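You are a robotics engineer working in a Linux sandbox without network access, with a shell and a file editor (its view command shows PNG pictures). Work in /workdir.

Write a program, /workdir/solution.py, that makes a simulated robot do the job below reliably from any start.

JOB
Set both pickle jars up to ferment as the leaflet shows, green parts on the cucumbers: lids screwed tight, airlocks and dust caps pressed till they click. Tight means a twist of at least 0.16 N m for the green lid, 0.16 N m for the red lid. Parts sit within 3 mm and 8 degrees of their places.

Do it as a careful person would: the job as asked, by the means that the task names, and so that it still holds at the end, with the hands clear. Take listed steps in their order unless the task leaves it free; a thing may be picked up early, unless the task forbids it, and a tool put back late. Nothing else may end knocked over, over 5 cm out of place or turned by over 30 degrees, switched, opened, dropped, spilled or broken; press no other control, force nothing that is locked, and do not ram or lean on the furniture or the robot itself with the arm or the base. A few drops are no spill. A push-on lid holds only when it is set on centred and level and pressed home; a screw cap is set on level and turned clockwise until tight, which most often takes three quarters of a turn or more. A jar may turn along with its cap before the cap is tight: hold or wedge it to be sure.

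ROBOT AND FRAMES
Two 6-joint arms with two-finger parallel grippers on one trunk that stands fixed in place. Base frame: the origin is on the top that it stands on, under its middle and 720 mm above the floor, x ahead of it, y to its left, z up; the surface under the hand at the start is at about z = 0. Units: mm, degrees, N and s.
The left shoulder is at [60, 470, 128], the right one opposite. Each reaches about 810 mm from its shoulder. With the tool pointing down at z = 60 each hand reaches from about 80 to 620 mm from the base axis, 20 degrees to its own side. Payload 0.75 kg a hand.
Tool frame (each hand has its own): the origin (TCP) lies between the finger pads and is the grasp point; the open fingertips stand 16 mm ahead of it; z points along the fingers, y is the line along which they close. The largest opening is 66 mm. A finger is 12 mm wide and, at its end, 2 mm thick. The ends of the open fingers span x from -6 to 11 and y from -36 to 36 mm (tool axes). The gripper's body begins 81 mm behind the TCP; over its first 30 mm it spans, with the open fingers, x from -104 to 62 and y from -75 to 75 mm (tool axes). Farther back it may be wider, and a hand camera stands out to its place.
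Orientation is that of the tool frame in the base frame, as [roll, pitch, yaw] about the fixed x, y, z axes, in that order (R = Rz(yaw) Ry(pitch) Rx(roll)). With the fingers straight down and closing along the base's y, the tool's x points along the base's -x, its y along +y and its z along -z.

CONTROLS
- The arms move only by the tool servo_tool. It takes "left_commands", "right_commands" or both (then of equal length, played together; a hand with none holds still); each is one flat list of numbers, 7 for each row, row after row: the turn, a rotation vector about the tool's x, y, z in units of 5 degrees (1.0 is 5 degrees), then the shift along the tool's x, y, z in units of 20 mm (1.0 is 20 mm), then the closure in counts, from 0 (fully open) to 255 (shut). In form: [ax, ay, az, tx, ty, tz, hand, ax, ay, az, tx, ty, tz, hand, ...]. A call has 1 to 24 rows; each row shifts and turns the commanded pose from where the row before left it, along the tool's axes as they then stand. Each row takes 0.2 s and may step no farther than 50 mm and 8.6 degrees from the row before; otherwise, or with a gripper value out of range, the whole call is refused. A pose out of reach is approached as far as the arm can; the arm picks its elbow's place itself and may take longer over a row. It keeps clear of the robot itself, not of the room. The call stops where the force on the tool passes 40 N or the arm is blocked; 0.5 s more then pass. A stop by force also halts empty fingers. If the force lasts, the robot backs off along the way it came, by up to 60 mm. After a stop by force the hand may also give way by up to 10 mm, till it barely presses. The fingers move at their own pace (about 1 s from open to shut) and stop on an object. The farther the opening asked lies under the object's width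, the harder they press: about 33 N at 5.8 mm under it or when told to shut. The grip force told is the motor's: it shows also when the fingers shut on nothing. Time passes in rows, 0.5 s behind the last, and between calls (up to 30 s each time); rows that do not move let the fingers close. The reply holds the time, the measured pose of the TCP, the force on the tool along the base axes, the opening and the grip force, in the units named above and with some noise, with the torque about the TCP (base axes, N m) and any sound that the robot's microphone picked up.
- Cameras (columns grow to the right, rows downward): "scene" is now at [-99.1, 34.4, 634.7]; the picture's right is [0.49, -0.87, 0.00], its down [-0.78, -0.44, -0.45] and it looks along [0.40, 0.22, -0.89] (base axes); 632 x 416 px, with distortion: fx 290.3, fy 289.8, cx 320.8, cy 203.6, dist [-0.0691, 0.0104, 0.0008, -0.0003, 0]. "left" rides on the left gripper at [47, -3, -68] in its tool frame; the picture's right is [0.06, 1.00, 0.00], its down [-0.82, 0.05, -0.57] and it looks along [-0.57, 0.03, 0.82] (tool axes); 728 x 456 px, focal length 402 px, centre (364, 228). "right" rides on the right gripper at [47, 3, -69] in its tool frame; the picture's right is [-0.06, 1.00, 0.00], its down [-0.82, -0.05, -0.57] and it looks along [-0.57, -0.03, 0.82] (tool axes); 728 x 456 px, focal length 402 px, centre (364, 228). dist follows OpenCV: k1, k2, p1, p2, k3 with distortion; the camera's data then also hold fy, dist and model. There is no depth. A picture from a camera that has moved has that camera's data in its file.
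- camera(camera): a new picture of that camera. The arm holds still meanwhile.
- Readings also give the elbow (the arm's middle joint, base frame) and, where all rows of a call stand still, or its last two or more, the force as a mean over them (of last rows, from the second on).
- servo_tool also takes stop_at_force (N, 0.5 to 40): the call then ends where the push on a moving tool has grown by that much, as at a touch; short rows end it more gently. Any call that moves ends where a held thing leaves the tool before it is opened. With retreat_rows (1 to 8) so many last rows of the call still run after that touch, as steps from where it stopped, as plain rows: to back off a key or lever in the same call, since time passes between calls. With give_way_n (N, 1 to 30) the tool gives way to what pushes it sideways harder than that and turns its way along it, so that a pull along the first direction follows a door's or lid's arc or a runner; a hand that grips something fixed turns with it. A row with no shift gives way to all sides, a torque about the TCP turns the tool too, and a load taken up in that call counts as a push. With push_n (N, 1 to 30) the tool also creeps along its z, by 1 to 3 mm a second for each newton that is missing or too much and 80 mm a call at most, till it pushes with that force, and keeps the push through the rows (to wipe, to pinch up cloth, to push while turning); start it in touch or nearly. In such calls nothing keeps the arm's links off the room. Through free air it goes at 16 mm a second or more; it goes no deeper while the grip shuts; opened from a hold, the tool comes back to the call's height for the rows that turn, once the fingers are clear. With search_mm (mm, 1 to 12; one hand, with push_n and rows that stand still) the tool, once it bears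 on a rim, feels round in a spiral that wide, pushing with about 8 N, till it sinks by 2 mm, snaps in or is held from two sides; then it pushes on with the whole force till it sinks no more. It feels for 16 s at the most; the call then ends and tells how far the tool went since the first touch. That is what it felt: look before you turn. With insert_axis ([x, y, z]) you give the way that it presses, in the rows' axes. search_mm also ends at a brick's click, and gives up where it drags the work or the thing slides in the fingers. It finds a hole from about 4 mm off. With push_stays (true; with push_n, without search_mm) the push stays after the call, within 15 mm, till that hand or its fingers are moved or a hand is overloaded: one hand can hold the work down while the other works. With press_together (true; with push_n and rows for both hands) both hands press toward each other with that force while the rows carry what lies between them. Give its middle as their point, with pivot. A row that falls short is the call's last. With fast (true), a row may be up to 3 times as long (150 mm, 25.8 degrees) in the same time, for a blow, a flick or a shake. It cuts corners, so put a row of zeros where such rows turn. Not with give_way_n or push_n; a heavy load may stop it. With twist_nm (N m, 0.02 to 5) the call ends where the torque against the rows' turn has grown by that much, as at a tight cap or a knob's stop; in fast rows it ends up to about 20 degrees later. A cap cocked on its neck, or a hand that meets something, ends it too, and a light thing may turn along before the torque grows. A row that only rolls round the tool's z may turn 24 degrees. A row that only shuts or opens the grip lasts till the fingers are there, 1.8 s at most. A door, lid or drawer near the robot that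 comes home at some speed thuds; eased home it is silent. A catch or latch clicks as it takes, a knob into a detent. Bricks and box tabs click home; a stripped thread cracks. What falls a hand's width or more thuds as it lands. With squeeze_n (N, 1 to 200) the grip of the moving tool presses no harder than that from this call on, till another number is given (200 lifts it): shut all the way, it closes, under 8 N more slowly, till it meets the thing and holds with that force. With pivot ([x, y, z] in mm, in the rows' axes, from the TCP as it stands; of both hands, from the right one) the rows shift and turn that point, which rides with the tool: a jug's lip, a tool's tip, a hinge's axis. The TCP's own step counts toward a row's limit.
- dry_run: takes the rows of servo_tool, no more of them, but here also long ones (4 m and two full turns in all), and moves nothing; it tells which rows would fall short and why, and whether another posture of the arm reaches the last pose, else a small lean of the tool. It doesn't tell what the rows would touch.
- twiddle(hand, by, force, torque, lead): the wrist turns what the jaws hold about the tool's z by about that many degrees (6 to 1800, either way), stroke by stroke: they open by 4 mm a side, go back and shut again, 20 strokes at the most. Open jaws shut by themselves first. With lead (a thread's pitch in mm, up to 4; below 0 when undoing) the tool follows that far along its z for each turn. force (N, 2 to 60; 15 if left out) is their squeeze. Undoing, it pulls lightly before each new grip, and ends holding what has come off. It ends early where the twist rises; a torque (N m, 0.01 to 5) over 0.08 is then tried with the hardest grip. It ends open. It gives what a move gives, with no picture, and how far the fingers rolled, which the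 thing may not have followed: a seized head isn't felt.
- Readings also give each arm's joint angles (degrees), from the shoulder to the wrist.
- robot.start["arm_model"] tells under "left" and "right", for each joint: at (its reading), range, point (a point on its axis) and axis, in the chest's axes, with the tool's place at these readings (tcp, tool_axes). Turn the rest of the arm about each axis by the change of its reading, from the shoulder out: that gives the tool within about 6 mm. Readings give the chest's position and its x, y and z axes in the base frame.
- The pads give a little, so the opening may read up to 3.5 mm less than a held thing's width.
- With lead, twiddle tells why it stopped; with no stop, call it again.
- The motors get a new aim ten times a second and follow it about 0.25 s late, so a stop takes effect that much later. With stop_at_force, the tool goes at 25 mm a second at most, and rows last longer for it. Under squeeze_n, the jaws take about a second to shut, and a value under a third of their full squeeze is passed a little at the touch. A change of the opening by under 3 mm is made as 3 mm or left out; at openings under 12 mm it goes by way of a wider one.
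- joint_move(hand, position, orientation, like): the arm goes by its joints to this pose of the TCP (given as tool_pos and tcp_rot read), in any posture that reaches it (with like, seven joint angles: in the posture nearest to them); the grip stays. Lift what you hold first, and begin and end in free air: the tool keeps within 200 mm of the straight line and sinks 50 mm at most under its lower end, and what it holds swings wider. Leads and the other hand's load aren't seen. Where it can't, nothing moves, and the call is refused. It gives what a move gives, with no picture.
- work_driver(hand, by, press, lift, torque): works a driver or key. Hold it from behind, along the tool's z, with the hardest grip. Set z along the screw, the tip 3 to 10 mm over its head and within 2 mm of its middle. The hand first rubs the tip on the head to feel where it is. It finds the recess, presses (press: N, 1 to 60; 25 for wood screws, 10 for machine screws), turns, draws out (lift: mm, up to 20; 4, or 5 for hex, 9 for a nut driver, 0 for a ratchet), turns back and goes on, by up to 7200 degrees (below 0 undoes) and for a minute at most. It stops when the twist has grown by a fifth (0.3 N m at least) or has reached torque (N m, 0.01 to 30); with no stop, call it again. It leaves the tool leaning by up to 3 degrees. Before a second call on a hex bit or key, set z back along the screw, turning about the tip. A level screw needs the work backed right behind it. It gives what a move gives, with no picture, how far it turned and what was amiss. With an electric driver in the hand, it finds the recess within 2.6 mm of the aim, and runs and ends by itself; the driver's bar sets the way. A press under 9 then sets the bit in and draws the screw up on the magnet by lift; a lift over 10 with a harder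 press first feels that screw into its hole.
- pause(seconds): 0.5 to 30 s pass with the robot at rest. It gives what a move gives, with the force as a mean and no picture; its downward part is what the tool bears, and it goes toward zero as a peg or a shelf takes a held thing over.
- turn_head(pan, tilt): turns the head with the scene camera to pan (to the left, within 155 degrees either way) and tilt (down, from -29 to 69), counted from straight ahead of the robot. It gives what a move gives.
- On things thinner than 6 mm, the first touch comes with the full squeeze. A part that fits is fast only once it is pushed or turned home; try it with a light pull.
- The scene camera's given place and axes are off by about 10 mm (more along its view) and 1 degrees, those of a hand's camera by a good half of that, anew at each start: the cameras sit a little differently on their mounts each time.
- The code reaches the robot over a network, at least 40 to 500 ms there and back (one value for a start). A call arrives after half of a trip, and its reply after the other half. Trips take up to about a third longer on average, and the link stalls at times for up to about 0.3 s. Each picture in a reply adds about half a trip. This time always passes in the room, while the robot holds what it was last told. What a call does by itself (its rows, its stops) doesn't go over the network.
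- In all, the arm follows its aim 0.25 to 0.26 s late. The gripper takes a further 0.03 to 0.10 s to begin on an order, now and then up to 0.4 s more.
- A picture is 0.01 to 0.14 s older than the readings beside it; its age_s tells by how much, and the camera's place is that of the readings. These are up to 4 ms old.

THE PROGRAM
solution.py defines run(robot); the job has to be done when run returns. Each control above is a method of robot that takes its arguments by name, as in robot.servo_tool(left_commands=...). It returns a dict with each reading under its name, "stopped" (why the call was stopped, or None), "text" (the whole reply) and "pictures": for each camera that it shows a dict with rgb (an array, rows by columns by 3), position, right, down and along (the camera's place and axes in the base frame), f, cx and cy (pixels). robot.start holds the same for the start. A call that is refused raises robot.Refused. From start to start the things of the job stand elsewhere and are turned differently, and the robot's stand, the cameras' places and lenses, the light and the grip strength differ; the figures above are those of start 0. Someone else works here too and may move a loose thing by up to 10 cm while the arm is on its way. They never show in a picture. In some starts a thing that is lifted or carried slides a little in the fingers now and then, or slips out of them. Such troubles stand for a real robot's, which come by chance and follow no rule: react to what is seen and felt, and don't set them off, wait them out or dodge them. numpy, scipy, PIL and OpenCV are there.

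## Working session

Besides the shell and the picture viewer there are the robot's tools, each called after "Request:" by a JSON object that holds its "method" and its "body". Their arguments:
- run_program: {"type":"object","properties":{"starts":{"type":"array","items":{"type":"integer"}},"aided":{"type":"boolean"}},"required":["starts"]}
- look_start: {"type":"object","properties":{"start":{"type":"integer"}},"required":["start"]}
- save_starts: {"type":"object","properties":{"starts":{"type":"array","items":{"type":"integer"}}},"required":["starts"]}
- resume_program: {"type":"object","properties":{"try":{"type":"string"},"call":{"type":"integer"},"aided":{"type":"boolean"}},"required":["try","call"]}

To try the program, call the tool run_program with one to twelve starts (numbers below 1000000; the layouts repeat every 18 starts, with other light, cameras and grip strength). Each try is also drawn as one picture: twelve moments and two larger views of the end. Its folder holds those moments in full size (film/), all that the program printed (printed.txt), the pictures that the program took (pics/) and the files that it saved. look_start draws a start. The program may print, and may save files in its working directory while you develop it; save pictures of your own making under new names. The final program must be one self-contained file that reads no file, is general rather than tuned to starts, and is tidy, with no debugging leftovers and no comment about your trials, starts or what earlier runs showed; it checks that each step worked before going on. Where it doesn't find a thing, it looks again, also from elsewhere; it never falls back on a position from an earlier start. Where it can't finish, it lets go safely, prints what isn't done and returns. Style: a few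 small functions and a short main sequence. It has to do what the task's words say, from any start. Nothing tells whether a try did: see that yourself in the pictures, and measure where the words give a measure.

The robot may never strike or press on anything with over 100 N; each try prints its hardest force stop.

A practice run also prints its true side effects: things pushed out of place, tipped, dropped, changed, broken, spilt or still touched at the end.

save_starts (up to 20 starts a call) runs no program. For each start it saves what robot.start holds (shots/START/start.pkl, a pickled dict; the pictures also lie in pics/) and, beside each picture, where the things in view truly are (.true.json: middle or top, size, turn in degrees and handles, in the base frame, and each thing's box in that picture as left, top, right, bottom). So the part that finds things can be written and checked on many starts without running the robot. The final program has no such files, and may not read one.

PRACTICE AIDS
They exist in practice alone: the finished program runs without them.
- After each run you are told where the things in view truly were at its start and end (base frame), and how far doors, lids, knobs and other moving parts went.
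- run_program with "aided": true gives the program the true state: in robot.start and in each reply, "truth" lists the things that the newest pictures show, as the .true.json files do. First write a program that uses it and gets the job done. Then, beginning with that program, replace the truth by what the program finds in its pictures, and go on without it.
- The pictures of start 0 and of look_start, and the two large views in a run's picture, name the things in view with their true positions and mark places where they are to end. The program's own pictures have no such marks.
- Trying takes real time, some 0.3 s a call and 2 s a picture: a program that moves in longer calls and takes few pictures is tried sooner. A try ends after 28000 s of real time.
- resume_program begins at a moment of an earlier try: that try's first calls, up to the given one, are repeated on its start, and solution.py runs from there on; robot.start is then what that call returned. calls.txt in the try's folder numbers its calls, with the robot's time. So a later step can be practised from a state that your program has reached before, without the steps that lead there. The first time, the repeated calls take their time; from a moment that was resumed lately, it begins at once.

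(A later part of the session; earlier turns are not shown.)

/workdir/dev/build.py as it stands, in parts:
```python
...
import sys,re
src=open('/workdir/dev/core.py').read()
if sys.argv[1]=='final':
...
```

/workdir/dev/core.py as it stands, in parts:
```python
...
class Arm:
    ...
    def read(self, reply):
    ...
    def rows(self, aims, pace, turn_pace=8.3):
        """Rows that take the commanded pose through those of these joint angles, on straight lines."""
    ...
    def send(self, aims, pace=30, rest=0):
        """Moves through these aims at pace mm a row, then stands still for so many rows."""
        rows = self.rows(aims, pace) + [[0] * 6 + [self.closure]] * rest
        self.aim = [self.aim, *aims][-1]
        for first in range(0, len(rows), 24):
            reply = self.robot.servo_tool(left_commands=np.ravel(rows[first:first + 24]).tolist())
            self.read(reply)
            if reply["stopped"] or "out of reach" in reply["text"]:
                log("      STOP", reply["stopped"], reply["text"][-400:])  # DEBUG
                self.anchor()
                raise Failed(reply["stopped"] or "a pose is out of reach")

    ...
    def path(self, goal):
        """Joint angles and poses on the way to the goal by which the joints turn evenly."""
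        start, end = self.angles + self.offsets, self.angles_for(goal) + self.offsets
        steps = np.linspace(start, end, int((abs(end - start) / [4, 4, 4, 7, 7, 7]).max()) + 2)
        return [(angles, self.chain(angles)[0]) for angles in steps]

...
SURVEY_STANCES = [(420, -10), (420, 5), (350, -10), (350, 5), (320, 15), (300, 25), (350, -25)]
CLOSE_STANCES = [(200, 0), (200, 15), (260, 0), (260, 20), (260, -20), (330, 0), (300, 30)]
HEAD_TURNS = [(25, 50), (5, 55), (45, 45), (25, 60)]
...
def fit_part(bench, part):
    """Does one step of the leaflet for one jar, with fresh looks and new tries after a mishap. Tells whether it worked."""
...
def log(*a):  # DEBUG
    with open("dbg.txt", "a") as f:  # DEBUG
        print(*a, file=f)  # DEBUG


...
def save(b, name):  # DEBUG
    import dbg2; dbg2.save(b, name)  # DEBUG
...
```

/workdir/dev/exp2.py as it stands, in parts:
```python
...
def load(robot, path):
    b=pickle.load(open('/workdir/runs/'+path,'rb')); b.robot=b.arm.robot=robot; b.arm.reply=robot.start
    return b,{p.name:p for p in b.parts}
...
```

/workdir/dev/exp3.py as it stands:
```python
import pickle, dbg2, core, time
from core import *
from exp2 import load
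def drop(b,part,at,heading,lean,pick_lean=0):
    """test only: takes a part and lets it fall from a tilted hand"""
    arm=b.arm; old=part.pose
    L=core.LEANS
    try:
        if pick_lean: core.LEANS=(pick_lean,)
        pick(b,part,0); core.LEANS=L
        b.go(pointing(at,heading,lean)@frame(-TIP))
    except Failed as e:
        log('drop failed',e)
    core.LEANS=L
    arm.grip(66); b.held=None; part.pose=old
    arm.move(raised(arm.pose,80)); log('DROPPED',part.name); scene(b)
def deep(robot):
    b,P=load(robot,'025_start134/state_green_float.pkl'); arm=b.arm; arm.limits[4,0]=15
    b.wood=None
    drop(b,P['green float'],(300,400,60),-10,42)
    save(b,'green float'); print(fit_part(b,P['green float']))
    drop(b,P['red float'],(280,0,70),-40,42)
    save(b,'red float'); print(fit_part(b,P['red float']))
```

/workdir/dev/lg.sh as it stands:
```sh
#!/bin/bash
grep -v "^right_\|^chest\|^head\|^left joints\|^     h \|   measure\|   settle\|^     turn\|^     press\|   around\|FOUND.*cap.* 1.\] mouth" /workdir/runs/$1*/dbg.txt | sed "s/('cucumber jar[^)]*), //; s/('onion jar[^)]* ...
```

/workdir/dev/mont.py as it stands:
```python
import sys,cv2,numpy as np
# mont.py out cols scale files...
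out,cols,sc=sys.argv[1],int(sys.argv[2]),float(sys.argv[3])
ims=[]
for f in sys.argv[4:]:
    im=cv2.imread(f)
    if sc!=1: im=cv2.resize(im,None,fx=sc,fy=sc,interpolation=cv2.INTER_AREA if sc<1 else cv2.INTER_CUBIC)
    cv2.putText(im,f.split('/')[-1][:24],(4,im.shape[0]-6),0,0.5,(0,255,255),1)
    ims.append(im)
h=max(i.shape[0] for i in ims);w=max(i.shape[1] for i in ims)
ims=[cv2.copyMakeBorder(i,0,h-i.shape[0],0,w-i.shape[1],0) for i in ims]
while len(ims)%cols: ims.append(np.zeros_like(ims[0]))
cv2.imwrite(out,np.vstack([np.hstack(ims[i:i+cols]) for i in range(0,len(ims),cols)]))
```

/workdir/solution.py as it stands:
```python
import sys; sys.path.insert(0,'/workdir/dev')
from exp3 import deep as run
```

```bash
cd /workdir/runs/031_start134 && python ../../dev/mont.py /tmp/m.png 3 0.8 ov007* ov008* ov009* ov012* ov013* ov016* && echo ok
```

```text
ok
```

View /tmp/m.png

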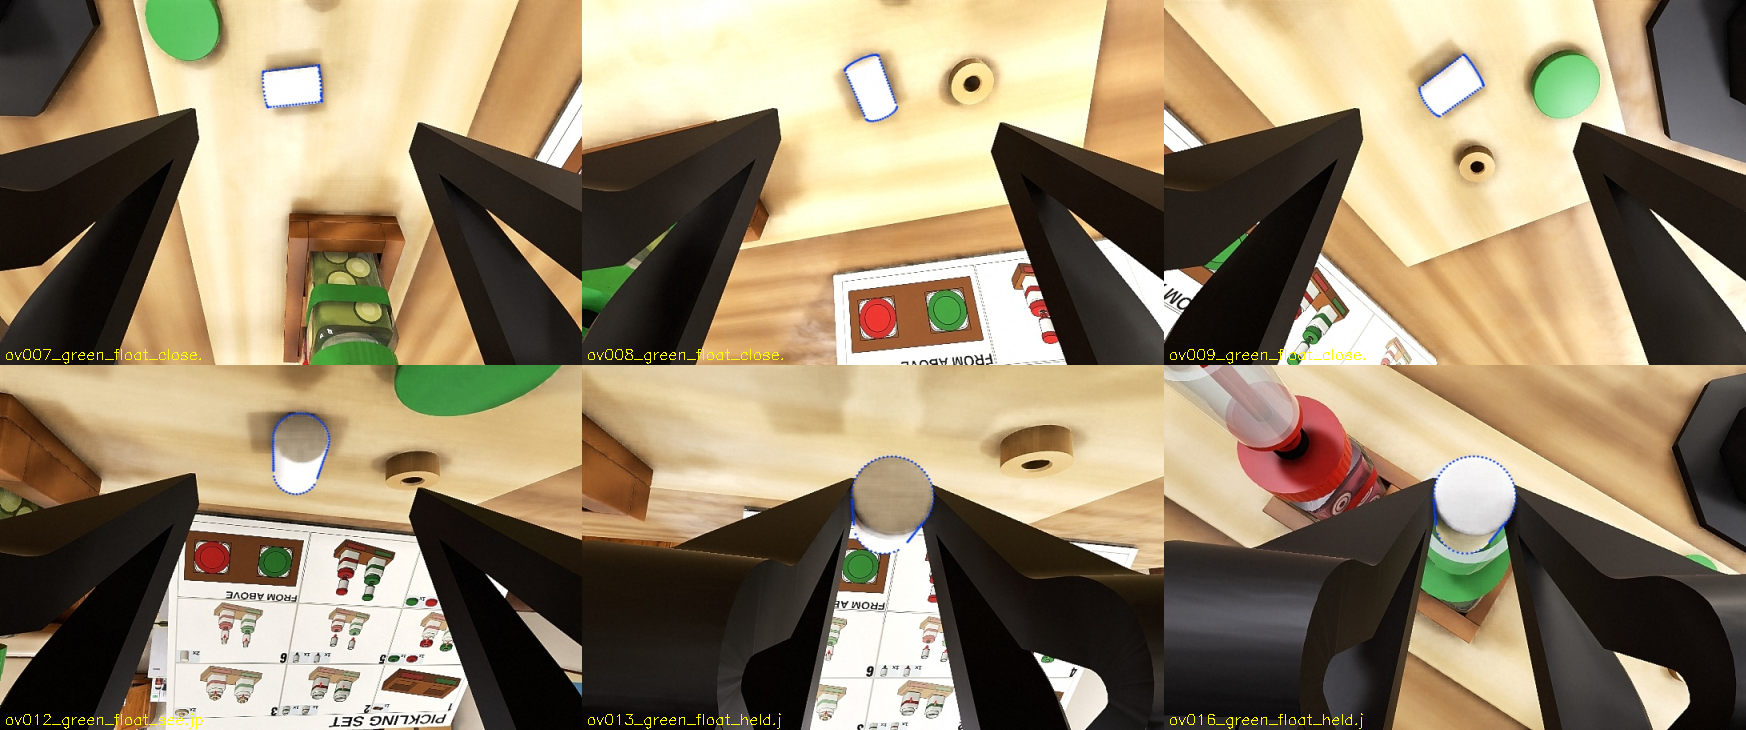

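```bash
cd /workdir && grep "=== STEP" runs/025_start134/dbg.txt; head -5 runs/025_start134/calls.txt; sed -n 577,581p runs/025_start134/calls.txt
python - <<'EOF'
import re
s=open('dev/core.py').read()
s=s.replace("CLOSE_STANCES = [(200, 0), (200, 15), (260, 0), (260, 20), (260, -20), (330, 0), (300, 30)]","CLOSE_STANCES = [(170, 25), (220, 25), (200, 10), (270, 25), (260, 0), (260, -20), (330, 0)]")
open('dev/core.py','w').write(s)
EOF
cat >> dev/exp3.py <<'EOF'
def deep2(robot):
    b,P=load(robot,'025_start134/state_green_float.pkl'); arm=b.arm; arm.limits[4,0]=15
    drop(b,P['green float'],(290,420,55),-10,-42)
    save(b,'green float'); print(fit_part(b,P['green float']))
    drop(b,P['red float'],(280,0,55),30,45)
    save(b,'red float'); print(fit_part(b,P['red float']))
EOF
sed -i 's/import .* as run/import deep2 as run/' solution.py; cat solution.py
```

```text
=== STEP green jar time 49.7
=== STEP red jar time 108.5
=== STEP green weight time 166.6
=== STEP red weight time 221.6
=== STEP green lid time 273.4
=== STEP red lid time 430.6
=== STEP green airlock time 603.2
=== STEP red airlock time 654.8
=== STEP green float time 714.6
=== STEP red float time 923.3
=== STEP green cap time 994.3
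=== STEP red cap time 994.3
1 0.8 s joint_move
2 4.5 s servo_tool
3 5.2 s servo_tool
4 5.3 s camera
5 6.8 s camera
577 713.8 s servo_tool
578 714.6 s servo_tool
579 714.7 s camera
580 716.7 s servo_tool
581 717.5 s servo_tool
import sys; sys.path.insert(0,'/workdir/dev')
from exp3 import deep2 as run
```

Request:
{"method": "resume_program", "body": {"try": "025_start134", "call": 579, "aided": true}}

```text
start 134: the program crashed; ended at 837 s after 93 calls; force stops 0; side effects: pj float green is still touched; picture: runs/032_start134/film.png
truly, at the start (base frame, mm): cucumber jar middle [320.0, 365.0, 65.0], turned -90.0 degrees; pickle weight middle [225.0, 255.0, 24.0], turned -90.0 degrees; airlock float middle [220.0, 503.0, 29.0], turned -90.0 degrees; onion jar middle [320.0, 5.0, 65.0], turned -90.0 degrees; pickle weight middle [225.0, 115.0, 24.0], turned -90.0 degrees; airlock float middle [220.0, -133.0, 29.0], turned -90.0 degrees; green lid middle [226.0, 345.0, 24.0], turned -90.0 degrees; green airlock middle [295.0, 460.0, 51.0], turned -90.0 degrees; green dust cap middle [220.0, 433.0, 18.0], turned -90.0 degrees; red lid middle [226.0, 25.0, 24.0], turned -90.0 degrees; red airlock middle [295.0, -90.0, 51.0], turned -90.0 degrees; red dust cap middle [220.0, -63.0, 18.0], turned -90.0 degrees; teal gym shorts middle [409.0, -324.0, 34.0], its own corners (two of the hem, then the upper outer ends) [[363.0, -314.0, 1.0], [372.0, -443.0, 1.0], [476.0, -442.0, 5.0], [502.0, -294.0, 2.0]], the middle of its top edge [429.0, -400.0, 1.0], 18% lying open; jar stand middle [330.0, 185.0, 27.0], turned -90.0 degrees; pickling leaflet middle [576.0, 518.0, 133.0], turned -92.0 degrees; pickling board middle [300.0, 185.0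, 11.0], turned -90.0 degrees
truly, at the end (base frame, mm): cucumber jar middle [328.0, 241.0, 75.0], turned -93.0 degrees; airlock float middle [304.0, 418.0, 239.0], turned -99.0 degrees; onion jar middle [328.0, 131.0, 75.0], turned -93.0 degrees; airlock float middle [220.0, -133.0, 29.0], turned -90.0 degrees; green lid middle [328.0, 241.0, 126.0], turned 111.0 degrees; green airlock middle [328.0, 241.0, 166.0], turned -131.0 degrees; green dust cap middle [220.0, 433.0, 18.0], turned -90.0 degrees; red lid middle [328.0, 131.0, 126.0], turned 163.0 degrees; red airlock middle [328.0, 131.0, 166.0], turned -81.0 degrees; red dust cap middle [220.0, -63.0, 18.0], turned -90.0 degrees; teal gym shorts middle [409.0, -324.0, 34.0], its own corners (two of the hem, then the upper outer ends) [[363.0, -314.0, 1.0], [372.0, -443.0, 1.0], [476.0, -442.0, 5.0], [502.0, -294.0, 2.0]], the middle of its top edge [429.0, -400.0, 1.0], 18% lying open; pickling leaflet middle [576.0, 518.0, 133.0], turned -92.0 degrees; jar stand middle [328.0, 186.0, 27.0], turned -90.0 degrees; pickling board middle [300.0, 185.0, 11.0], turned -90.0 degrees
green float, try 1: the green float is not where it should be
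green float, try 2: a pose is out of reach
green float, try 3: a pose is out of reach
green float, try 4: a pose is out of reach
green float, try 5: a pose is out of reach
green float, try 6: a pose is out of reach
Traceback (most recent call last):
  File "/workdir/dev/exp3.py", line 27, in deep2
    save(b,'green float'); print(fit_part(b,P['green float']))
                                 ~~~~~~~~^^^^^^^^^^^^^^^^^^^^
  File "/workdir/dev/core.py", line 1136, in fit_part
    recover(bench)
    ~~~~~~~^^^^^^^
  File "/workdir/dev/core.py", line 1099, in recover
    arm.move(raised(arm.pose, min(25, arm.headroom(arm.pose))), 6)
    ~~~~~~~~^^^^^^^^^^^^^^^^^^^^^^^^^^^^^^^^^^^^^^^^^^^^^^^^^^^^^^
  File "/workdir/dev/core.py", line 525, in move
    self.send([wanted + self.sag(wanted) + lag], pace, rest)
    ~~~~~~~~~^^^^^^^^^^^^^^^^^^^^^^^^^^^^^^^^^^^^^^^^^^^^^^^
  File "/workdir/dev/core.py", line 512, in send
    raise Failed(reply["stopped"] or "a pose is out of reach")
core.Failed: a pose is out of reach
```

```bash
cd /workdir && dev/lg.sh 032 600 | head -50; tail -30 runs/032*/lag.txt | cut -c1-200 | head -12
```

```text
PICK green float heading 15.0 tilt 0.0 own 0.0 room 15.0
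   AT green float [222.75 504.5   11.41] 1.0
  gripped 20.0 30.5 [ 0.2 -0.1 -0.  -0.   0.3 -0.2]
   in hand [ 2.54  0.06 36.66] [  0.1   0.1 -57.3] 20.0
DROPPED green float
    SCENE [('airlock float', [304, 417, 23], 90), ('airlock float', [220, -133, 29], 0), ('green lid', [328, 241, 126], 0), ('green airlock', [328, 241, 166], 0), ('green dust cap', [220, 433, 18], 0), ('red lid', [328, 131, 126], 0), ('red airlock', [328, 131, 166], 0), ('red dust cap', [220, -63, 18], 0), , , ]
=== STEP green float time 738.9
   AT green airlock [333.01 241.54 127.53] 0.93
PICK green float heading 15.0 tilt 0.0 own 0.0 room 15.0
   AT green float [227.78 499.92  11.64] 0.12
MISHAP green float 0 the green float is not where it should be 748.2 65.7
    SCENE [('airlock float', [304, 417, 23], 90), ('airlock float', [220, -133, 29], 0), ('green lid', [328, 241, 126], 0), ('green airlock', [328, 241, 166], 0), ('green dust cap', [220, 433, 18], 0), ('red lid', [328, 131, 126], 0), ('red airlock', [328, 131, 166], 0), ('red dust cap', [220, -63, 18], 0), , , ]
FOUND green float [ 222.9 -133.9   28.9] [0. 0. 1.] mouth 0.00 0.69 0.98
FOUND red float [307.2 415.4  28.8] [-0.  0.  1.] mouth 0.00 0.25 0.48
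FOUND red float [307.2 415.4  28.8] [-0.  0.  1.] mouth 0.00 0.25 0.48
FOUND red float [307.2 415.5  28.8] [ 0.  0. -1.] mouth -0.13 0.18 0.34
FOUND red float [305.5 418.3  22.7] [ 0.98 -0.18 -0.  ] mouth 0.33 0.58 0.95
FOUND red float [305.8 418.3  22.7] [-0.98  0.18  0.  ] mouth 0.00 0.58 0.99
FOUND green float [301.7 418.3  28.9] [-0.  0.  1.] mouth 0.00 0.1 0.44
FOUND green float [304.7 417.9  28.8] [ 0.  0. -1.] mouth -0.23 0.08 0.51
FOUND green float [306.4 417.4  22.7] [ 0.98 -0.18 -0.  ] mouth 0.48 0.43 0.95
FOUND green float [306.3 417.5  22.7] [-0.98  0.18  0.  ] mouth 0.00 0.43 1.0
FOUND red float [ 222.8 -134.7   28.8] [0. 0. 1.] mouth 0.00 0.6 0.83
FOUND red float [ 222.7 -134.5   28.8] [-0. -0. -1.] mouth -0.50 0.3 0.64
FOUND red float [ 227.5 -150.2   22.7] [-0.08  1.   -0.  ] mouth 0.00 0.25 0.29
FOUND red float [ 228.  -151.9   22.7] [ 0.05 -1.   -0.  ] mouth -0.17 0.25 0.21
   AT green airlock [333.03 241.3  127.23] 0.91
PICK green float heading -10.0 tilt 38.0 own 52.0 room 38.0
   AT green float [292.33 420.34  22.14] 0.98
  gripped 20.4 31.3 [ 0.2 -0.2 -1.   0.1 -0.2 -0.2]
   in hand [22.66 -0.45 24.86] [-46.8   0.7 -33. ] 20.4
      STOP None 9]
MISHAP green float 1 a pose is out of reach 828.2 20.4
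    SCENE [('airlock float', [304, 417, 237], 90), ('airlock float', [220, -133, 29], 0), ('green lid', [328, 241, 126], 0), ('green airlock', [328, 241, 166], 0), ('green dust cap', [220, 433, 18], 0), ('red lid', [328, 131, 126], 0), ('red airlock', [328, 131, 166], 0), ('red dust cap', [220, -63, 18], 0), , , ]
      STOP None .9]
MISHAP green float 2 a pose is out of reach 830.0 20.4
    SCENE [('airlock float', [304, 417, 238], 90), ('airlock float', [220, -133, 29], 0), ('green lid', [328, 241, 126], 0), ('green airlock', [328, 241, 166], 0), ('green dust cap', [220, 433, 18], 0), ('red lid', [328, 131, 126], 0), ('red airlock', [328, 131, 166], 0), ('red dust cap', [220, -63, 18], 0), , , ]
      STOP None 
MISHAP green float 3 a pose is out of reach 831.8 20.4
    SCENE [('airlock float', [304, 417, 238], 90), ('airlock float', [220, -133, 29], 0), ('green lid', [328, 241, 126], 0), ('green airlock', [328, 241, 166], 0), ('green dust cap', [220, 433, 18], 0), ('red lid', [328, 131, 126], 0), ('red airlock', [328, 131, 166], 0), ('red dust cap', [220, -63, 18], 0), , , ]
      STOP None .9]
MISHAP green float 4 a pose is out of reach 833.5 20.4
    SCENE [('airlock float', [304, 418, 238], 90), ('airlock float', [220, -133, 29], 0), ('green lid', [328, 241, 126], 0), ('green airlock', [328, 241, 166], 0), ('green dust cap', [220, 433, 18], 0), ('red lid', [328, 131, 126], 0), ('red airlock', [328, 131, 166], 0), ('red dust cap', [220, -63, 18], 0), , , ]
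      STOP None 9.9]
MISHAP green float 5 a pose is out of reach 835.1 20.4
    SCENE [('airlock float', [304, 418, 239], 90), ('airlock float', [220, -133, 29], 0), ('green lid', [328, 241, 126], 0), ('green airlock', [328, 241, 166], 0), ('green dust cap', [220, 433, 18], 0), ('red lid', [328, 131, 126], 0), ('red airlock', [328, 131, 166], 0), ('red dust cap', [220, -63, 18], 0), , , ]
      STOP None 9.9]
-11.394 -36.232 120.872 -0.076 95.611 5.756 -12.01 -32.173 144.791 0.138 67.907 5.325 -12.272 -31.839 144.72 0.326 67.757 4.999 -12.078 -32.064 144.452 0.194 68.44 5.505 0.0 -0.003 -0.5 0.0 0.0 0.0 0.
-12.121 -31.956 144.507 0.121 68.286 5.435 -11.905 -28.325 149.255 0.137 59.594 5.409 -11.778 -27.99 149.254 0.342 59.304 4.972 -11.515 -28.41 149.32 0.176 59.619 5.549 0.0 -0.002 -0.5 0.0 0.0 0.0 0.0
-11.515 -28.41 149.32 0.176 59.619 5.549 -11.905 -28.325 149.255 0.137 59.594 5.409 -12.114 -27.914 148.44 0.304 59.279 5.071 -11.55 -27.88 149.042 0.198 59.566 5.503 0.0 -0.002 -0.5 0.0 0.0 0.0 0.0 -
-11.55 -27.88 149.042 0.198 59.566 5.503 -11.905 -28.325 149.255 0.137 59.594 5.409 -12.167 -28.665 149.07 0.002 59.307 5.08 -12.015 -28.201 149.028 0.16 59.604 5.057 0.0 -0.002 -0.5 0.0 0.0 0.0 0.0 -
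-12.022 -28.21 149.056 0.16 59.585 5.05 -11.906 -25.496 151.465 0.137 54.555 5.408 -11.778 -25.161 151.411 -0.02 54.326 5.596 -11.923 -25.243 151.227 0.203 54.746 5.111 0.0 -0.002 -0.5 0.0 0.0 0.0 0.0
-11.804 -25.176 151.252 0.095 54.762 5.293 -11.906 -29.941 147.67 0.137 62.795 5.409 -12.033 -30.281 146.855 0.023 62.945 5.673 -11.707 -29.71 147.441 -0.016 63.117 5.853 0.0 -0.002 -0.5 0.0 0.0 0.0 0
11.44 7.919 104.95 1.083 108.907 3.921 11.448 16.654 111.236 1.108 94.624 3.533 11.457 16.415 111.051 1.186 94.474 3.345 11.508 16.49 110.894 1.098 94.792 3.689 0.0 -0.767 -0.5 0.0 0.0 0.0 0.0 1.9 255
11.504 16.745 111.049 1.138 94.569 3.377 11.504 9.007 104.758 1.188 108.596 3.634 11.457 7.9 103.943 1.323 108.746 3.821 11.483 9.16 104.713 1.324 108.483 3.84 0.0 -0.769 -0.5 0.0 0.0 0.0 0.0 -2.4 0.0
39.911 0.385 84.284 0.191 97.467 2.391 40.017 -0.663 84.562 0.137 96.625 2.394 40.147 -1.866 84.39 0.002 96.335 2.398 39.875 -0.192 84.19 0.144 97.039 2.349 0.0 -0.676 -0.5 0.0 0.0 0.0 0.0 -0.2 0.0 0.
-11.625 -36.019 120.559 0.133 95.791 5.446 -12.01 -32.173 144.791 0.138 67.907 5.325 -12.272 -31.839 144.79 0.144 67.757 5.138 -12.314 -32.176 144.581 0.07 68.334 5.114 0.0 -0.003 -0.5 0.0 0.0 0.0 0.0
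-12.508 -32.186 144.728 0.013 68.181 4.881 -12.508 -32.235 144.654 0.013 68.304 4.88 -12.272 -31.888 143.839 0.144 68.454 5.137 -12.29 -31.746 144.532 0.12 68.451 5.12 0.0 -0.003 -0.5 0.0 0.0 0.0 0.0 
-12.308 -31.715 144.471 0.119 68.48 5.101 -12.508 -35.468 137.66 0.02 78.531 4.859 -12.636 -35.809 136.845 -0.115 78.681 4.671 -12.65 -35.156 137.355 0.097 78.939 4.786 0.0 -0.003 -0.5 0.0 0.0 0.0 0.0
```

```bash
cd /workdir && grep -A22 -m1 "STOP" runs/032*/dbg.txt | cut -c1-300; tail -3 runs/032*/lag.txt | cut -c1-250; python - <<'EOF'
import pickle
s=pickle.load(open('/workdir/shots/0/start.pkl','rb')) if __import__('os').path.exists('/workdir/shots/0/start.pkl') else None
print(s['arm_model']['left']['range'])
EOF
cat runs/032*/calls.txt | tail -20
```

```text
      STOP None 9]
right_ft_force: [0.9, 0.3, 0.4]
right_ft_torque: [-0.02, -0.04, 0.01]
right_width: 66.0
right_grip_force: 0.2
right_joint angles: [-0.1, -3.8, 0.0, 99.3, 0.1, 85.4, -0.3]
right_elbow: [100.2, -470.1, 431.1]
left joints allow a turn about the tool's z of: [170.0, -170.0]
chest position: [0.0, 0.3, 128.0]
chest axes: [[1.0, 0.0, 0.0], [0.0, 1.0, 0.0], [0.0, 0.0, 1.0]]
head pan, tilt: [17.0, 50.7]
MISHAP green float 1 a pose is out of reach 828.2 20.4
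    SCENE [('cucumber jar', [328, 241, 75], 0), ('airlock float', [304, 417, 237], 90), ('onion jar', [328, 131, 75], 0), ('airlock float', [220, -133, 29], 0), ('green lid', [328, 241, 126], 0), ('green airlock', [328, 241, 166], 0), ('green dust cap', [220, 433, 18], 0), ('red lid', [328, 131, 126
      STOP None .9]
right_ft_force: [0.4, -0.7, 0.5]
right_ft_torque: [0.03, 0.0, -0.02]
right_width: 66.0
right_grip_force: 0.1
right_joint angles: [-0.1, -3.8, 0.0, 99.3, 0.1, 85.4, -0.3]
right_elbow: [100.2, -470.1, 431.1]
left joints allow a turn about the tool's z of: [170.0, -170.0]
chest position: [0.0, 0.3, 128.0]
chest axes: [[1.0, 0.0, 0.0], [0.0, 1.0, 0.0], [0.0, 0.0, 1.0]]
11.435 20.979 106.574 0.81 90.517 3.3 11.434 21.345 109.887 0.813 87.287 3.213 11.185 21.068 109.719 0.65 87.137 3.026 11.346 21.213 109.682 0.824 87.276 3.258 0.0 -0.805 -0.5 0.0 0.0 0.0 0.0 1.2 0.0 0.0 819.1
11.346 21.213 109.682 0.824 87.276 3.258 11.434 21.345 109.887 0.813 87.287 3.213 11.561 21.068 109.845 0.64 87.148 2.982 11.436 21.304 109.862 0.767 87.206 3.163 0.0 -0.805 -0.5 0.0 0.0 0.0 0.0 0.8 0.0 0.0 819.9
11.571 21.4 109.952 0.688 87.025 3.192 11.434 17.79 108.494 0.813 92.236 3.272 11.306 16.648 107.679 0.948 92.387 3.46 11.542 18.22 108.345 0.675 92.12 3.452 0.0 -0.805 -0.5 0.0 0.0 0.0 0.0 -2.6 255.0 0.0 823.8
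[[-175.0, 175.0], [-104.0, 70.0], [0.0, 0.0], [2.0, 178.0], [-175.0, 175.0], [-105.0, 126.0], [-175.0, 175.0]]
653 823.8 s servo_tool
654 823.8 s camera
655 824.2 s dry_run
656 827.4 s servo_tool
657 828.2 s joint_move
658 828.2 s camera
659 829.2 s servo_tool
660 830.0 s joint_move
661 830.1 s camera
662 831.1 s servo_tool
663 831.8 s joint_move
664 831.9 s camera
665 832.7 s servo_tool
666 833.5 s joint_move
667 833.5 s camera
668 834.4 s servo_tool
669 835.1 s joint_move
670 835.2 s camera
671 836.0 s servo_tool
672 836.8 s joint_move
```

```bash
cd /workdir && python - <<'EOF'
s=open('dev/core.py').read()
s=s.replace('''        """Moves through these aims at pace mm a row, then stands still for so many rows."""
''','''        """Moves through these aims, as far as the joints go, at pace mm a row, then stands still for so many rows."""
        aims = [np.clip(aim, *(self.limits + (3, -3)).T) for aim in aims]
''')
s=s.replace('''log("      STOP", reply["stopped"], reply["text"][-400:])''','''log("      STOP", reply["stopped"], reply["text"].split("time_s")[0][:400].replace("\\n", " "), self.angles.round())''')
open('dev/core.py','w').write(s)
EOF
grep -n "STOP" dev/core.py
```

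```text
511:                log("      STOP", reply["stopped"], reply["text"].split("time_s")[0][:400].replace("\n", " "), self.angles.round())  # DEBUG
```

Request:
{"method": "resume_program", "body": {"try": "025_start134", "call": 579, "aided": true}}

```text
start 134: the program ran to its end; ended at 1023 s after 250 calls; force stops 0; side effects: none; picture: runs/033_start134/film.png
truly, at the start (base frame, mm): cucumber jar middle [320.0, 365.0, 65.0], turned -90.0 degrees; pickle weight middle [225.0, 255.0, 24.0], turned -90.0 degrees; airlock float middle [220.0, 503.0, 29.0], turned -90.0 degrees; onion jar middle [320.0, 5.0, 65.0], turned -90.0 degrees; pickle weight middle [225.0, 115.0, 24.0], turned -90.0 degrees; airlock float middle [220.0, -133.0, 29.0], turned -90.0 degrees; green lid middle [226.0, 345.0, 24.0], turned -90.0 degrees; green airlock middle [295.0, 460.0, 51.0], turned -90.0 degrees; green dust cap middle [220.0, 433.0, 18.0], turned -90.0 degrees; red lid middle [226.0, 25.0, 24.0], turned -90.0 degrees; red airlock middle [295.0, -90.0, 51.0], turned -90.0 degrees; red dust cap middle [220.0, -63.0, 18.0], turned -90.0 degrees; teal gym shorts middle [409.0, -324.0, 34.0], its own corners (two of the hem, then the upper outer ends) [[363.0, -314.0, 1.0], [372.0, -443.0, 1.0], [476.0, -442.0, 5.0], [502.0, -294.0, 2.0]], the middle of its top edge [429.0, -400.0, 1.0], 18% lying open; jar stand middle [330.0, 185.0, 27.0], turned -90.0 degrees; pickling leaflet middle [576.0, 518.0, 133.0], turned -92.0 degrees; pickling board middle [300.0, 185.0, 11.0], turned -90.0 degrees
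truly, at the end (base frame, mm): cucumber jar middle [328.0, 241.0, 75.0], turned -93.0 degrees; airlock float middle [330.0, 241.0, 182.0], turned -146.0 degrees; onion jar middle [328.0, 131.0, 75.0], turned -93.0 degrees; airlock float middle [327.0, 130.0, 182.0], turned 23.0 degrees; green lid middle [328.0, 241.0, 126.0], turned 112.0 degrees; green airlock middle [328.0, 241.0, 166.0], turned -131.0 degrees; green dust cap middle [220.0, 433.0, 18.0], turned -90.0 degrees; red lid middle [328.0, 131.0, 126.0], turned 163.0 degrees; red airlock middle [328.0, 131.0, 166.0], turned -81.0 degrees; red dust cap middle [220.0, -63.0, 18.0], turned -90.0 degrees; teal gym shorts middle [409.0, -324.0, 34.0], its own corners (two of the hem, then the upper outer ends) [[363.0, -314.0, 1.0], [372.0, -443.0, 1.0], [476.0, -442.0, 5.0], [502.0, -294.0, 2.0]], the middle of its top edge [429.0, -400.0, 1.0], 18% lying open; jar stand middle [328.0, 186.0, 27.0], turned -90.0 degrees; pickling board middle [300.0, 185.0, 11.0], turned -90.0 degrees
green float, try 1: the green float is not where it should be
True
red float, try 1: the red float is not where it should be
True
```

```bash
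cd /workdir && dev/lg.sh 033 150 | grep -v "FOUND"; grep -n " 60[0-9]\.[0-9] s" runs/025_start134/calls.txt
```

```text
PICK green float heading 15.0 tilt 0.0 own 0.0 room 15.0
   AT green float [222.75 504.5   11.41] 1.0
  gripped 20.0 30.7 [-0.3 -0.9 -1.6 -0.1  0.4  0.1]
   in hand [ 1.74 -0.03 34.92] [  0.1   0.3 -57.3] 20.0
DROPPED green float
    SCENE [('airlock float', [300, 417, 23], 90), ('airlock float', [220, -133, 29], 0), ('green lid', [328, 241, 126], 0), ('green airlock', [328, 24
=== STEP green float time 739.0
   AT green airlock [332.92 241.38 127.57] 0.93
PICK green float heading 15.0 tilt 0.0 own 0.0 room 15.0
   AT green float [227.7  498.7   11.64] 0.13
MISHAP green float 0 the green float is not where it should be 748.3 65.6
    SCENE [('airlock float', [300, 417, 23], 90), ('airlock float', [220, -133, 29], 0), ('green lid', [328, 241, 126], 0), ('green airlock', [328, 24
   AT green airlock [333.   241.24 127.28] 0.95
PICK green float heading -10.0 tilt 38.0 own 52.0 room 37.0
   AT green float [288.19 420.67  22.45] 0.99
  gripped 20.1 30.8 [-0.5 -0.  -0.3  0.1 -0.1 -0.3]
   in hand [20.93 -0.08 24.71] [-43.5   0.1 -37.3] 20.1
   in hand [20.93 -0.07 24.74] [-43.7   0.1 -37.1] 20.0
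   in hand [20.91 -0.04 24.7 ] [-43.7  -0.  -37. ] 20.0
   AT green float [334.18 241.17 164.7 ] 1.0
  SEAT green float [ 2.1 -0.4 -0.6 -0.   0.   0. ]
    TRUTH [('jar', [328.0, 241.0, 75.0], -93.0, 0), ('float', [330.0, 241.0, 182.0], -146.0, 0), ('lid', [328.0, 241.0, 126.0], 112.0, 0), ('airlock',
PICK red float heading -75.0 tilt 17.0 own 17.0 room 38.0
   AT red float [ 223.39 -133.63   12.48] 0.96
  gripped 20.4 31.1 [ 0.8 -0.1  1.4 -0.1 -0.3 -0. ]
   in hand [ 9.91 -0.93 36.8 ] [-17.    1.3 -54.7] 20.4
DROPPED red float
    SCENE [('airlock float', [330, 241, 182], 0), ('airlock float', [286, 3, 29], 0), ('green lid', [328, 241, 126], 0), ('green airlock', [328, 241, 
=== STEP red float time 903.4
   AT red airlock [332.   131.21 127.62] 0.93
PICK red float heading -75.0 tilt 17.0 own 17.0 room 38.0
   AT red float [ 224.97 -133.02   11.74] 0.12
MISHAP red float 0 the red float is not where it should be 912.8 65.5
    SCENE [('airlock float', [330, 241, 182], 0), ('airlock float', [286, 3, 29], 0), ('green lid', [328, 241, 126], 0), ('green airlock', [328, 241, 
   AT red airlock [332.11 131.43 127.61] 0.94
PICK red float heading -60.0 tilt 0.0 own 0.0 room 12.0
   AT red float [290.05   2.25  11.74] 1.0
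  gripped 20.4 31.0 [-0.  -0.6  2.7 -0.3  0.1 -0. ]
   in hand [ 3.53 -0.1  38.49] [ -0.4   0.4 -57.3] 20.4
   in hand [ 3.62 -0.11 38.32] [ -0.3   0.3 -57.3] 20.4
   in hand [ 3.57 -0.12 38.28] [ -0.2   0.4 -57.3] 20.4
   AT red float [331.91 130.46 165.49] 1.0
  SEAT red float [-0.1 -0.6 -0.1 -0.   0.   0. ]
    TRUTH [('jar', [328.0, 131.0, 75.0], -93.0, 0), ('float', [327.0, 130.0, 182.0], 23.0, 0), ('lid', [328.0, 131.0, 126.0], 163.0, 0), ('airlock', [
484:484 600.2 s joint_move
485:485 601.2 s servo_tool
486:486 602.4 s servo_tool
487:487 603.2 s servo_tool
488:488 603.3 s camera
489:489 605.4 s servo_tool
490:490 606.1 s servo_tool
491:491 606.4 s camera
492:492 609.3 s servo_tool
```

```bash
cd /workdir && cat >> dev/exp3.py <<'EOF'
def air(robot):
    b,P=load(robot,'025_start134/state_green_airlock.pkl'); arm=b.arm; arm.limits[4,0]=15
    drop(b,P['green airlock'],(290,430,120),-10,8)
    save(b,'green airlock'); print(fit_part(b,P['green airlock']))
    drop(b,P['red airlock'],(290,-60,120),-60,-5)
    save(b,'red airlock'); print(fit_part(b,P['red airlock']))
EOF
sed -i 's/import .* as run/import air as run/' solution.py; cat solution.py
```

```text
import sys; sys.path.insert(0,'/workdir/dev')
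from exp3 import air as run
```

Request:
{"method": "resume_program", "body": {"try": "025_start134", "call": 487, "aided": true}}

```text
start 134: the program crashed; ended at 1200 s after 303 calls; force stops 0; side effects: none; picture: runs/034_start134/film.png
truly, at the start (base frame, mm): cucumber jar middle [320.0, 365.0, 65.0], turned -90.0 degrees; pickle weight middle [225.0, 255.0, 24.0], turned -90.0 degrees; airlock float middle [220.0, 503.0, 29.0], turned -90.0 degrees; onion jar middle [320.0, 5.0, 65.0], turned -90.0 degrees; pickle weight middle [225.0, 115.0, 24.0], turned -90.0 degrees; airlock float middle [220.0, -133.0, 29.0], turned -90.0 degrees; green lid middle [226.0, 345.0, 24.0], turned -90.0 degrees; green airlock middle [295.0, 460.0, 51.0], turned -90.0 degrees; green dust cap middle [220.0, 433.0, 18.0], turned -90.0 degrees; red lid middle [226.0, 25.0, 24.0], turned -90.0 degrees; red airlock middle [295.0, -90.0, 51.0], turned -90.0 degrees; red dust cap middle [220.0, -63.0, 18.0], turned -90.0 degrees; teal gym shorts middle [409.0, -324.0, 34.0], its own corners (two of the hem, then the upper outer ends) [[363.0, -314.0, 1.0], [372.0, -443.0, 1.0], [476.0, -442.0, 5.0], [502.0, -294.0, 2.0]], the middle of its top edge [429.0, -400.0, 1.0], 18% lying open; jar stand middle [330.0, 185.0, 27.0], turned -90.0 degrees; pickling leaflet middle [576.0, 518.0, 133.0], turned -92.0 degrees; pickling board middle [300.0, 185.0, 11.0], turned -90.0 degrees
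truly, at the end (base frame, mm): cucumber jar middle [328.0, 241.0, 75.0], turned -93.0 degrees; airlock float middle [220.0, 503.0, 29.0], turned -90.0 degrees; onion jar middle [328.0, 131.0, 75.0], turned -93.0 degrees; airlock float middle [220.0, -133.0, 29.0], turned -90.0 degrees; green airlock middle [258.0, 425.0, 32.0], turned -100.0 degrees; green dust cap middle [220.0, 433.0, 18.0], turned -90.0 degrees; red lid middle [328.0, 131.0, 126.0], turned 163.0 degrees; red airlock middle [295.0, -90.0, 51.0], turned -91.0 degrees; red dust cap middle [220.0, -63.0, 18.0], turned -90.0 degrees; teal gym shorts middle [409.0, -324.0, 34.0], its own corners (two of the hem, then the upper outer ends) [[363.0, -314.0, 1.0], [372.0, -443.0, 1.0], [476.0, -442.0, 5.0], [502.0, -294.0, 2.0]], the middle of its top edge [429.0, -400.0, 1.0], 18% lying open; jar stand middle [328.0, 186.0, 27.0], turned -90.0 degrees; pickling board middle [300.0, 185.0, 11.0], turned -90.0 degrees
green airlock, try 1: the green airlock is not where it should be
green airlock, try 2: the green airlock does not sit on its place
green airlock, try 3: the green airlock does not sit on its place
green airlock, try 4: the green airlock does not sit on its place
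green airlock, try 5: the green airlock does not sit on its place
green airlock, try 6: the green airlock does not sit on its place
False
Traceback (most recent call last):
  File "/workdir/dev/exp3.py", line 34, in air
    drop(b,P['red airlock'],(290,-60,120),-60,-5)
    ~~~~^^^^^^^^^^^^^^^^^^^^^^^^^^^^^^^^^^^^^^^^^
  File "/workdir/dev/exp3.py", line 16, in drop
    arm.move(raised(arm.pose,80)); log('DROPPED',part.name); scene(b)
    ~~~~~~~~^^^^^^^^^^^^^^^^^^^^^
  File "/workdir/dev/core.py", line 518, in move
    wanted = self.angles_for(goal)
  File "/workdir/dev/core.py", line 465, in angles_for
    return self.solve(pose, self.angles + self.offsets) - self.offsets
           ~~~~~~~~~~^^^^^^^^^^^^^^^^^^^^^^^^^^^^^^^^^^
  File "/workdir/dev/core.py", line 427, in solve
    raise Failed("a pose is out of reach")
core.Failed: a pose is out of reach
```

```bash
cd /workdir/runs/034_start134 && ls pics | head -60 | tr '\n' ' '; python ../../dev/mont.py /tmp/m.png 3 0.8 ov005* $(ls pics/*left.png | sed -n '6,13p') && echo ok; cat ../../dev/off3.py | head -60
```

```text
540_left.json 540_left.png 548_left.json 548_left.png 553_scene.json 553_scene.png 556_left.json 556_left.png 560_left.json 560_left.png 561_scene.json 561_scene.png 569_left.json 569_left.png 572_left.json 572_left.png 575_left.json 575_left.png 578_left.json 578_left.png 581_left.json 581_left.png 585_left.json 585_left.png 588_left.json 588_left.png 591_left.json 591_left.png 594_left.json 594_left.png 598_left.json 598_left.png 602_left.json 602_left.png 607_left.json 607_left.png 610_left.json 610_left.png 613_left.json 613_left.png 614_scene.json 614_scene.png 622_left.json 622_left.png 625_left.json 625_left.png 628_left.json 628_left.png 631_left.json 631_left.png 634_left.json 634_left.png 638_left.json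 638_left.png 641_left.json 641_left.png 644_left.json 644_left.png 647_left.json 647_left.png ok
"""all 'see'/'held' pictures of a run, with priors from the log"""
import sys,glob,json,re,pickle,cv2,numpy as np
sys.path.insert(0,'/workdir/dev')
import core
from core import *
np.set_printoptions(suppress=True, linewidth=200, precision=2)
core.log=lambda *a:None; core.show=lambda *a:None
def load_pic(b,p,opening):
    arm=b.arm; data=json.load(open(p[:-3]+'json')); data['rgb']=cv2.imread(p)[...,::-1].copy(); pic=Picture(data)
    arm.angles=pic.angles=arm.solve(pic.pose@inv(arm.read_mount),arm.angles); pic.pose=arm.pose@arm.mount
    arm.opening=opening; pic.mask_fingers(arm.mount,opening); return pic
def sees(d,want=lambda c,k:True):
    b=pickle.load(open(d+'/state_green_jar.pkl','rb'))
    ov=[f for f in sorted(glob.glob(d+'/ov*')) if f.endswith('_see.jpg')]
    pics=sorted(glob.glob(d+'/pics/*_left.png'),key=lambda f:int(f.split('/')[-1].split('_')[0]))
    small=np.array([cv2.resize(cv2.imread(p),(91,57),interpolation=cv2.INTER_AREA).astype(float) for p in pics])
    A=open(d+'/dbg.txt').readlines(); L=[(A[i-1],l) for i,l in enumerate(A) if l.startswith('   AT ')]
    assert len(L)==len(ov),(len(L),len(ov))
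    k0=0
    for f,(m,l) in zip(ov,L):
        w=f.split('/')[-1][6:-4].split('_'); c,k=(w[0],w[1]) if len(w)==3 else ('',w[0])
        s=cv2.resize(cv2.imread(f),(91,57),interpolation=cv2.INTER_AREA).astype(float)
        k0=k0+np.median(abs(small[k0:]-s).reshape(len(small)-k0,-1),axis=1).argmin()
        if not want(c,k): continue
        vec=lambda t:np.array(re.findall(r'\[(.*?)\]',t)[0].split(),float)
        b.held=None
        yield b,c,k,load_pic(b,pics[k0],66),vec(l)-vec(m)[:3],vec(l),float(l.split()[-1])
```

View /tmp/m.png

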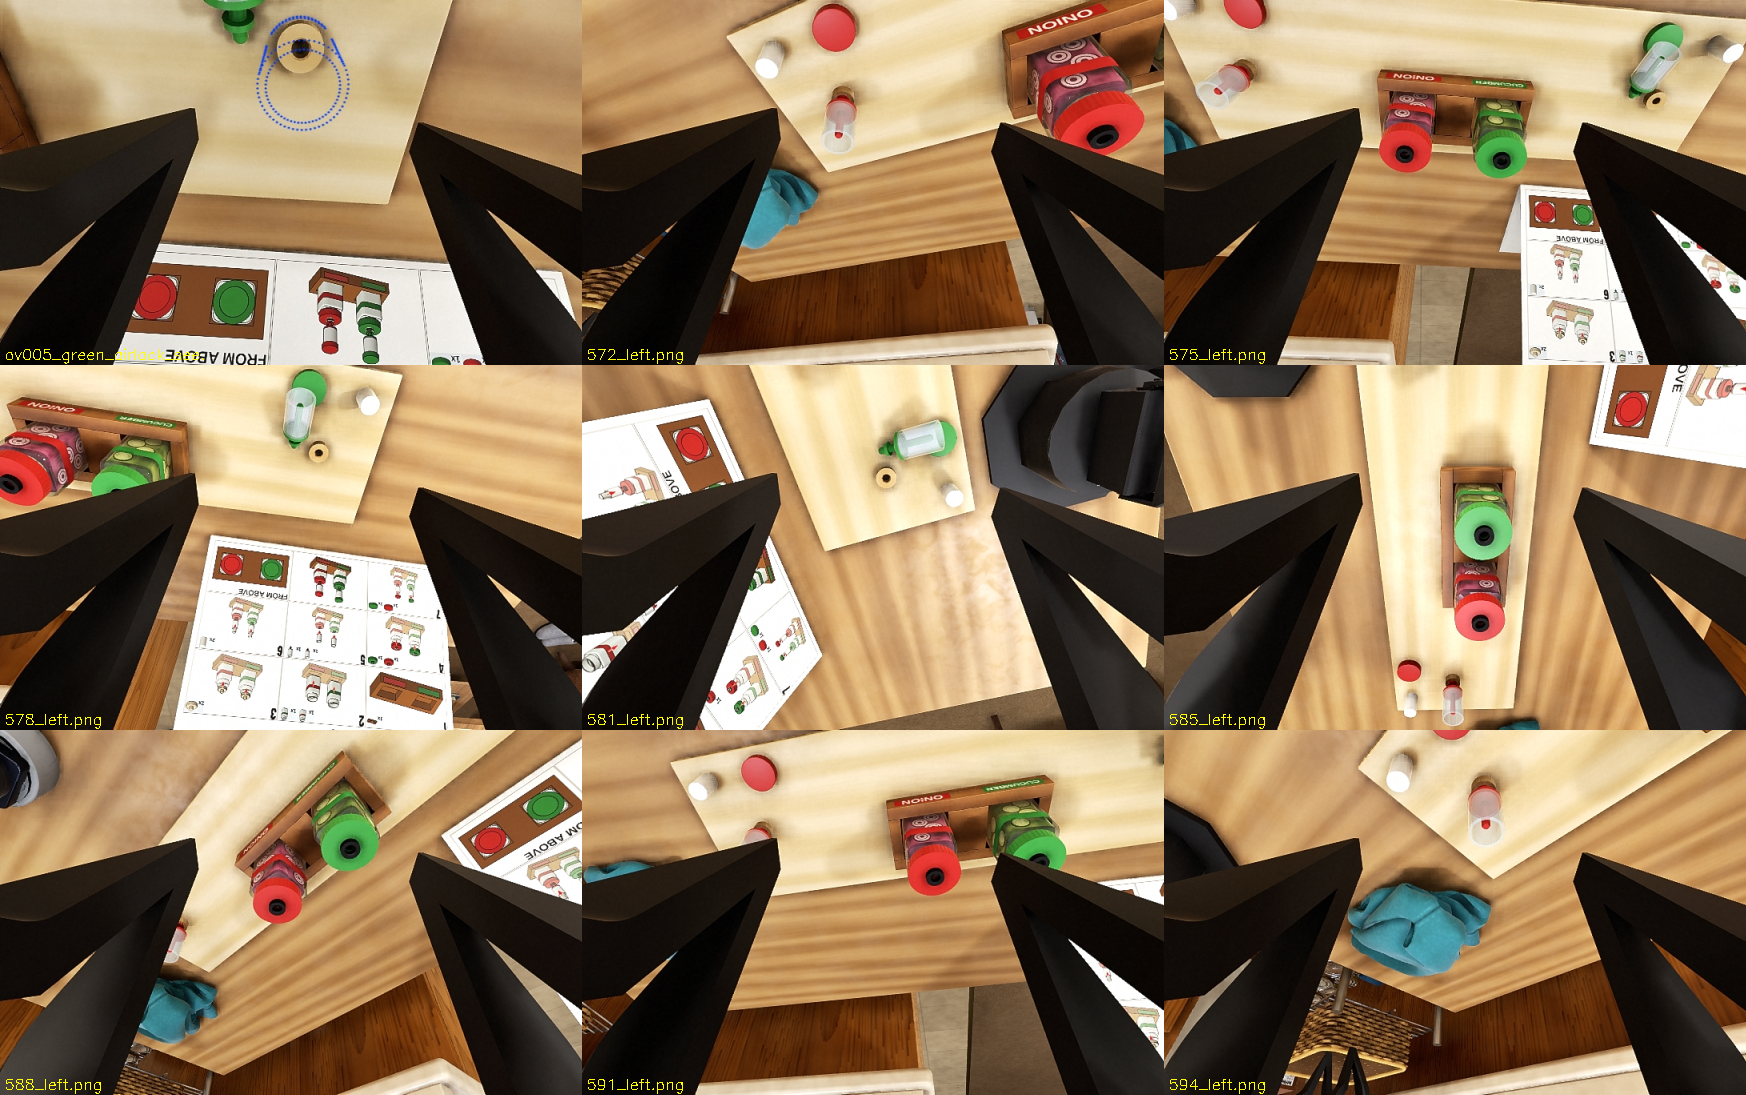

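```bash
cd /workdir/runs/034_start134 && cat /tmp/crop.py; cat /tmp/f.py; python - <<'EOF'
import cv2,numpy as np
out=[]
for f,(x,y) in (('578',(375,60)),('581',(420,95)),('575',(610,85))):
    im=cv2.imread(f'pics/{f}_left.png'); im=cv2.copyMakeBorder(im,80,80,80,80,0)
    out.append(cv2.resize(im[y+80-70:y+80+70,x+80-70:x+80+70],None,fx=4,fy=4,interpolation=cv2.INTER_CUBIC))
cv2.imwrite('/tmp/m.png',np.hstack(out))
EOF
```

```text
import sys; sys.path.insert(0,'/workdir/dev')
from off3 import *
def crops(d,t0,t1,pt,out,S=4,half=45,cols=5):
    b=pickle.load(open(d+'/state_green_jar.pkl','rb'))
    ims=[]
    for p in sorted(glob.glob(d+'/pics/*_left.png'),key=lambda f:int(f.split('/')[-1].split('_')[0])):
        n=int(p.split('/')[-1].split('_')[0])
        if not t0<=n<=t1: continue
        pic=load_pic(b,p,66); u=pic.pixels(carry(inv(pic.pose),np.array(pt,float)))
        if not(20<u[0]<708 and 20<u[1]<436): continue
        im=cv2.getRectSubPix(pic.rgb[...,::-1].copy(),(2*half,2*half),tuple(map(float,u))); im=cv2.resize(im,None,fx=S,fy=S,interpolation=cv2.INTER_CUBIC)
        cv2.putText(im,str(n),(5,20),0,0.6,(0,0,0),2); ims.append(im)
    return ims
A=crops("runs/025_start132",740,800,(303,-12,23),0,3,50)[:10]; B=crops("runs/025_start134",700,760,(180,506,20),0,3,50)[-5:]
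ims=A+B
while len(ims)%5: ims.append(ims[0]*0)
cv2.imwrite('/tmp/m.png',np.vstack([np.hstack(ims[i:i+5]) for i in range(0,len(ims),5)]))
import sys; sys.path.insert(0,'/workdir/dev')
from off3 import *
core.log=lambda *a:print(*a) if a[0]=='FOUND' and 'float' in a[1] else None
for d,st,lo,hi in (('025_start132','red_float',745,770),('025_start134','green_float',690,710)):
    d='/workdir/runs/'+d
    b=pickle.load(open(d+f'/state_{st}.pkl','rb'))
    pics=[p for p in sorted(glob.glob(d+'/pics/*_left.png')) if lo<=int(p.split('/')[-1].split('_')[0])<=hi][:5]
    print([p[-12:] for p in pics])
    print(b.find_parts([load_pic(b,p,66) for p in pics]),[(p.name,p.middle.round(),p.pose[:3,2].round(2)) for p in b.parts if p.kind=='float'])
```

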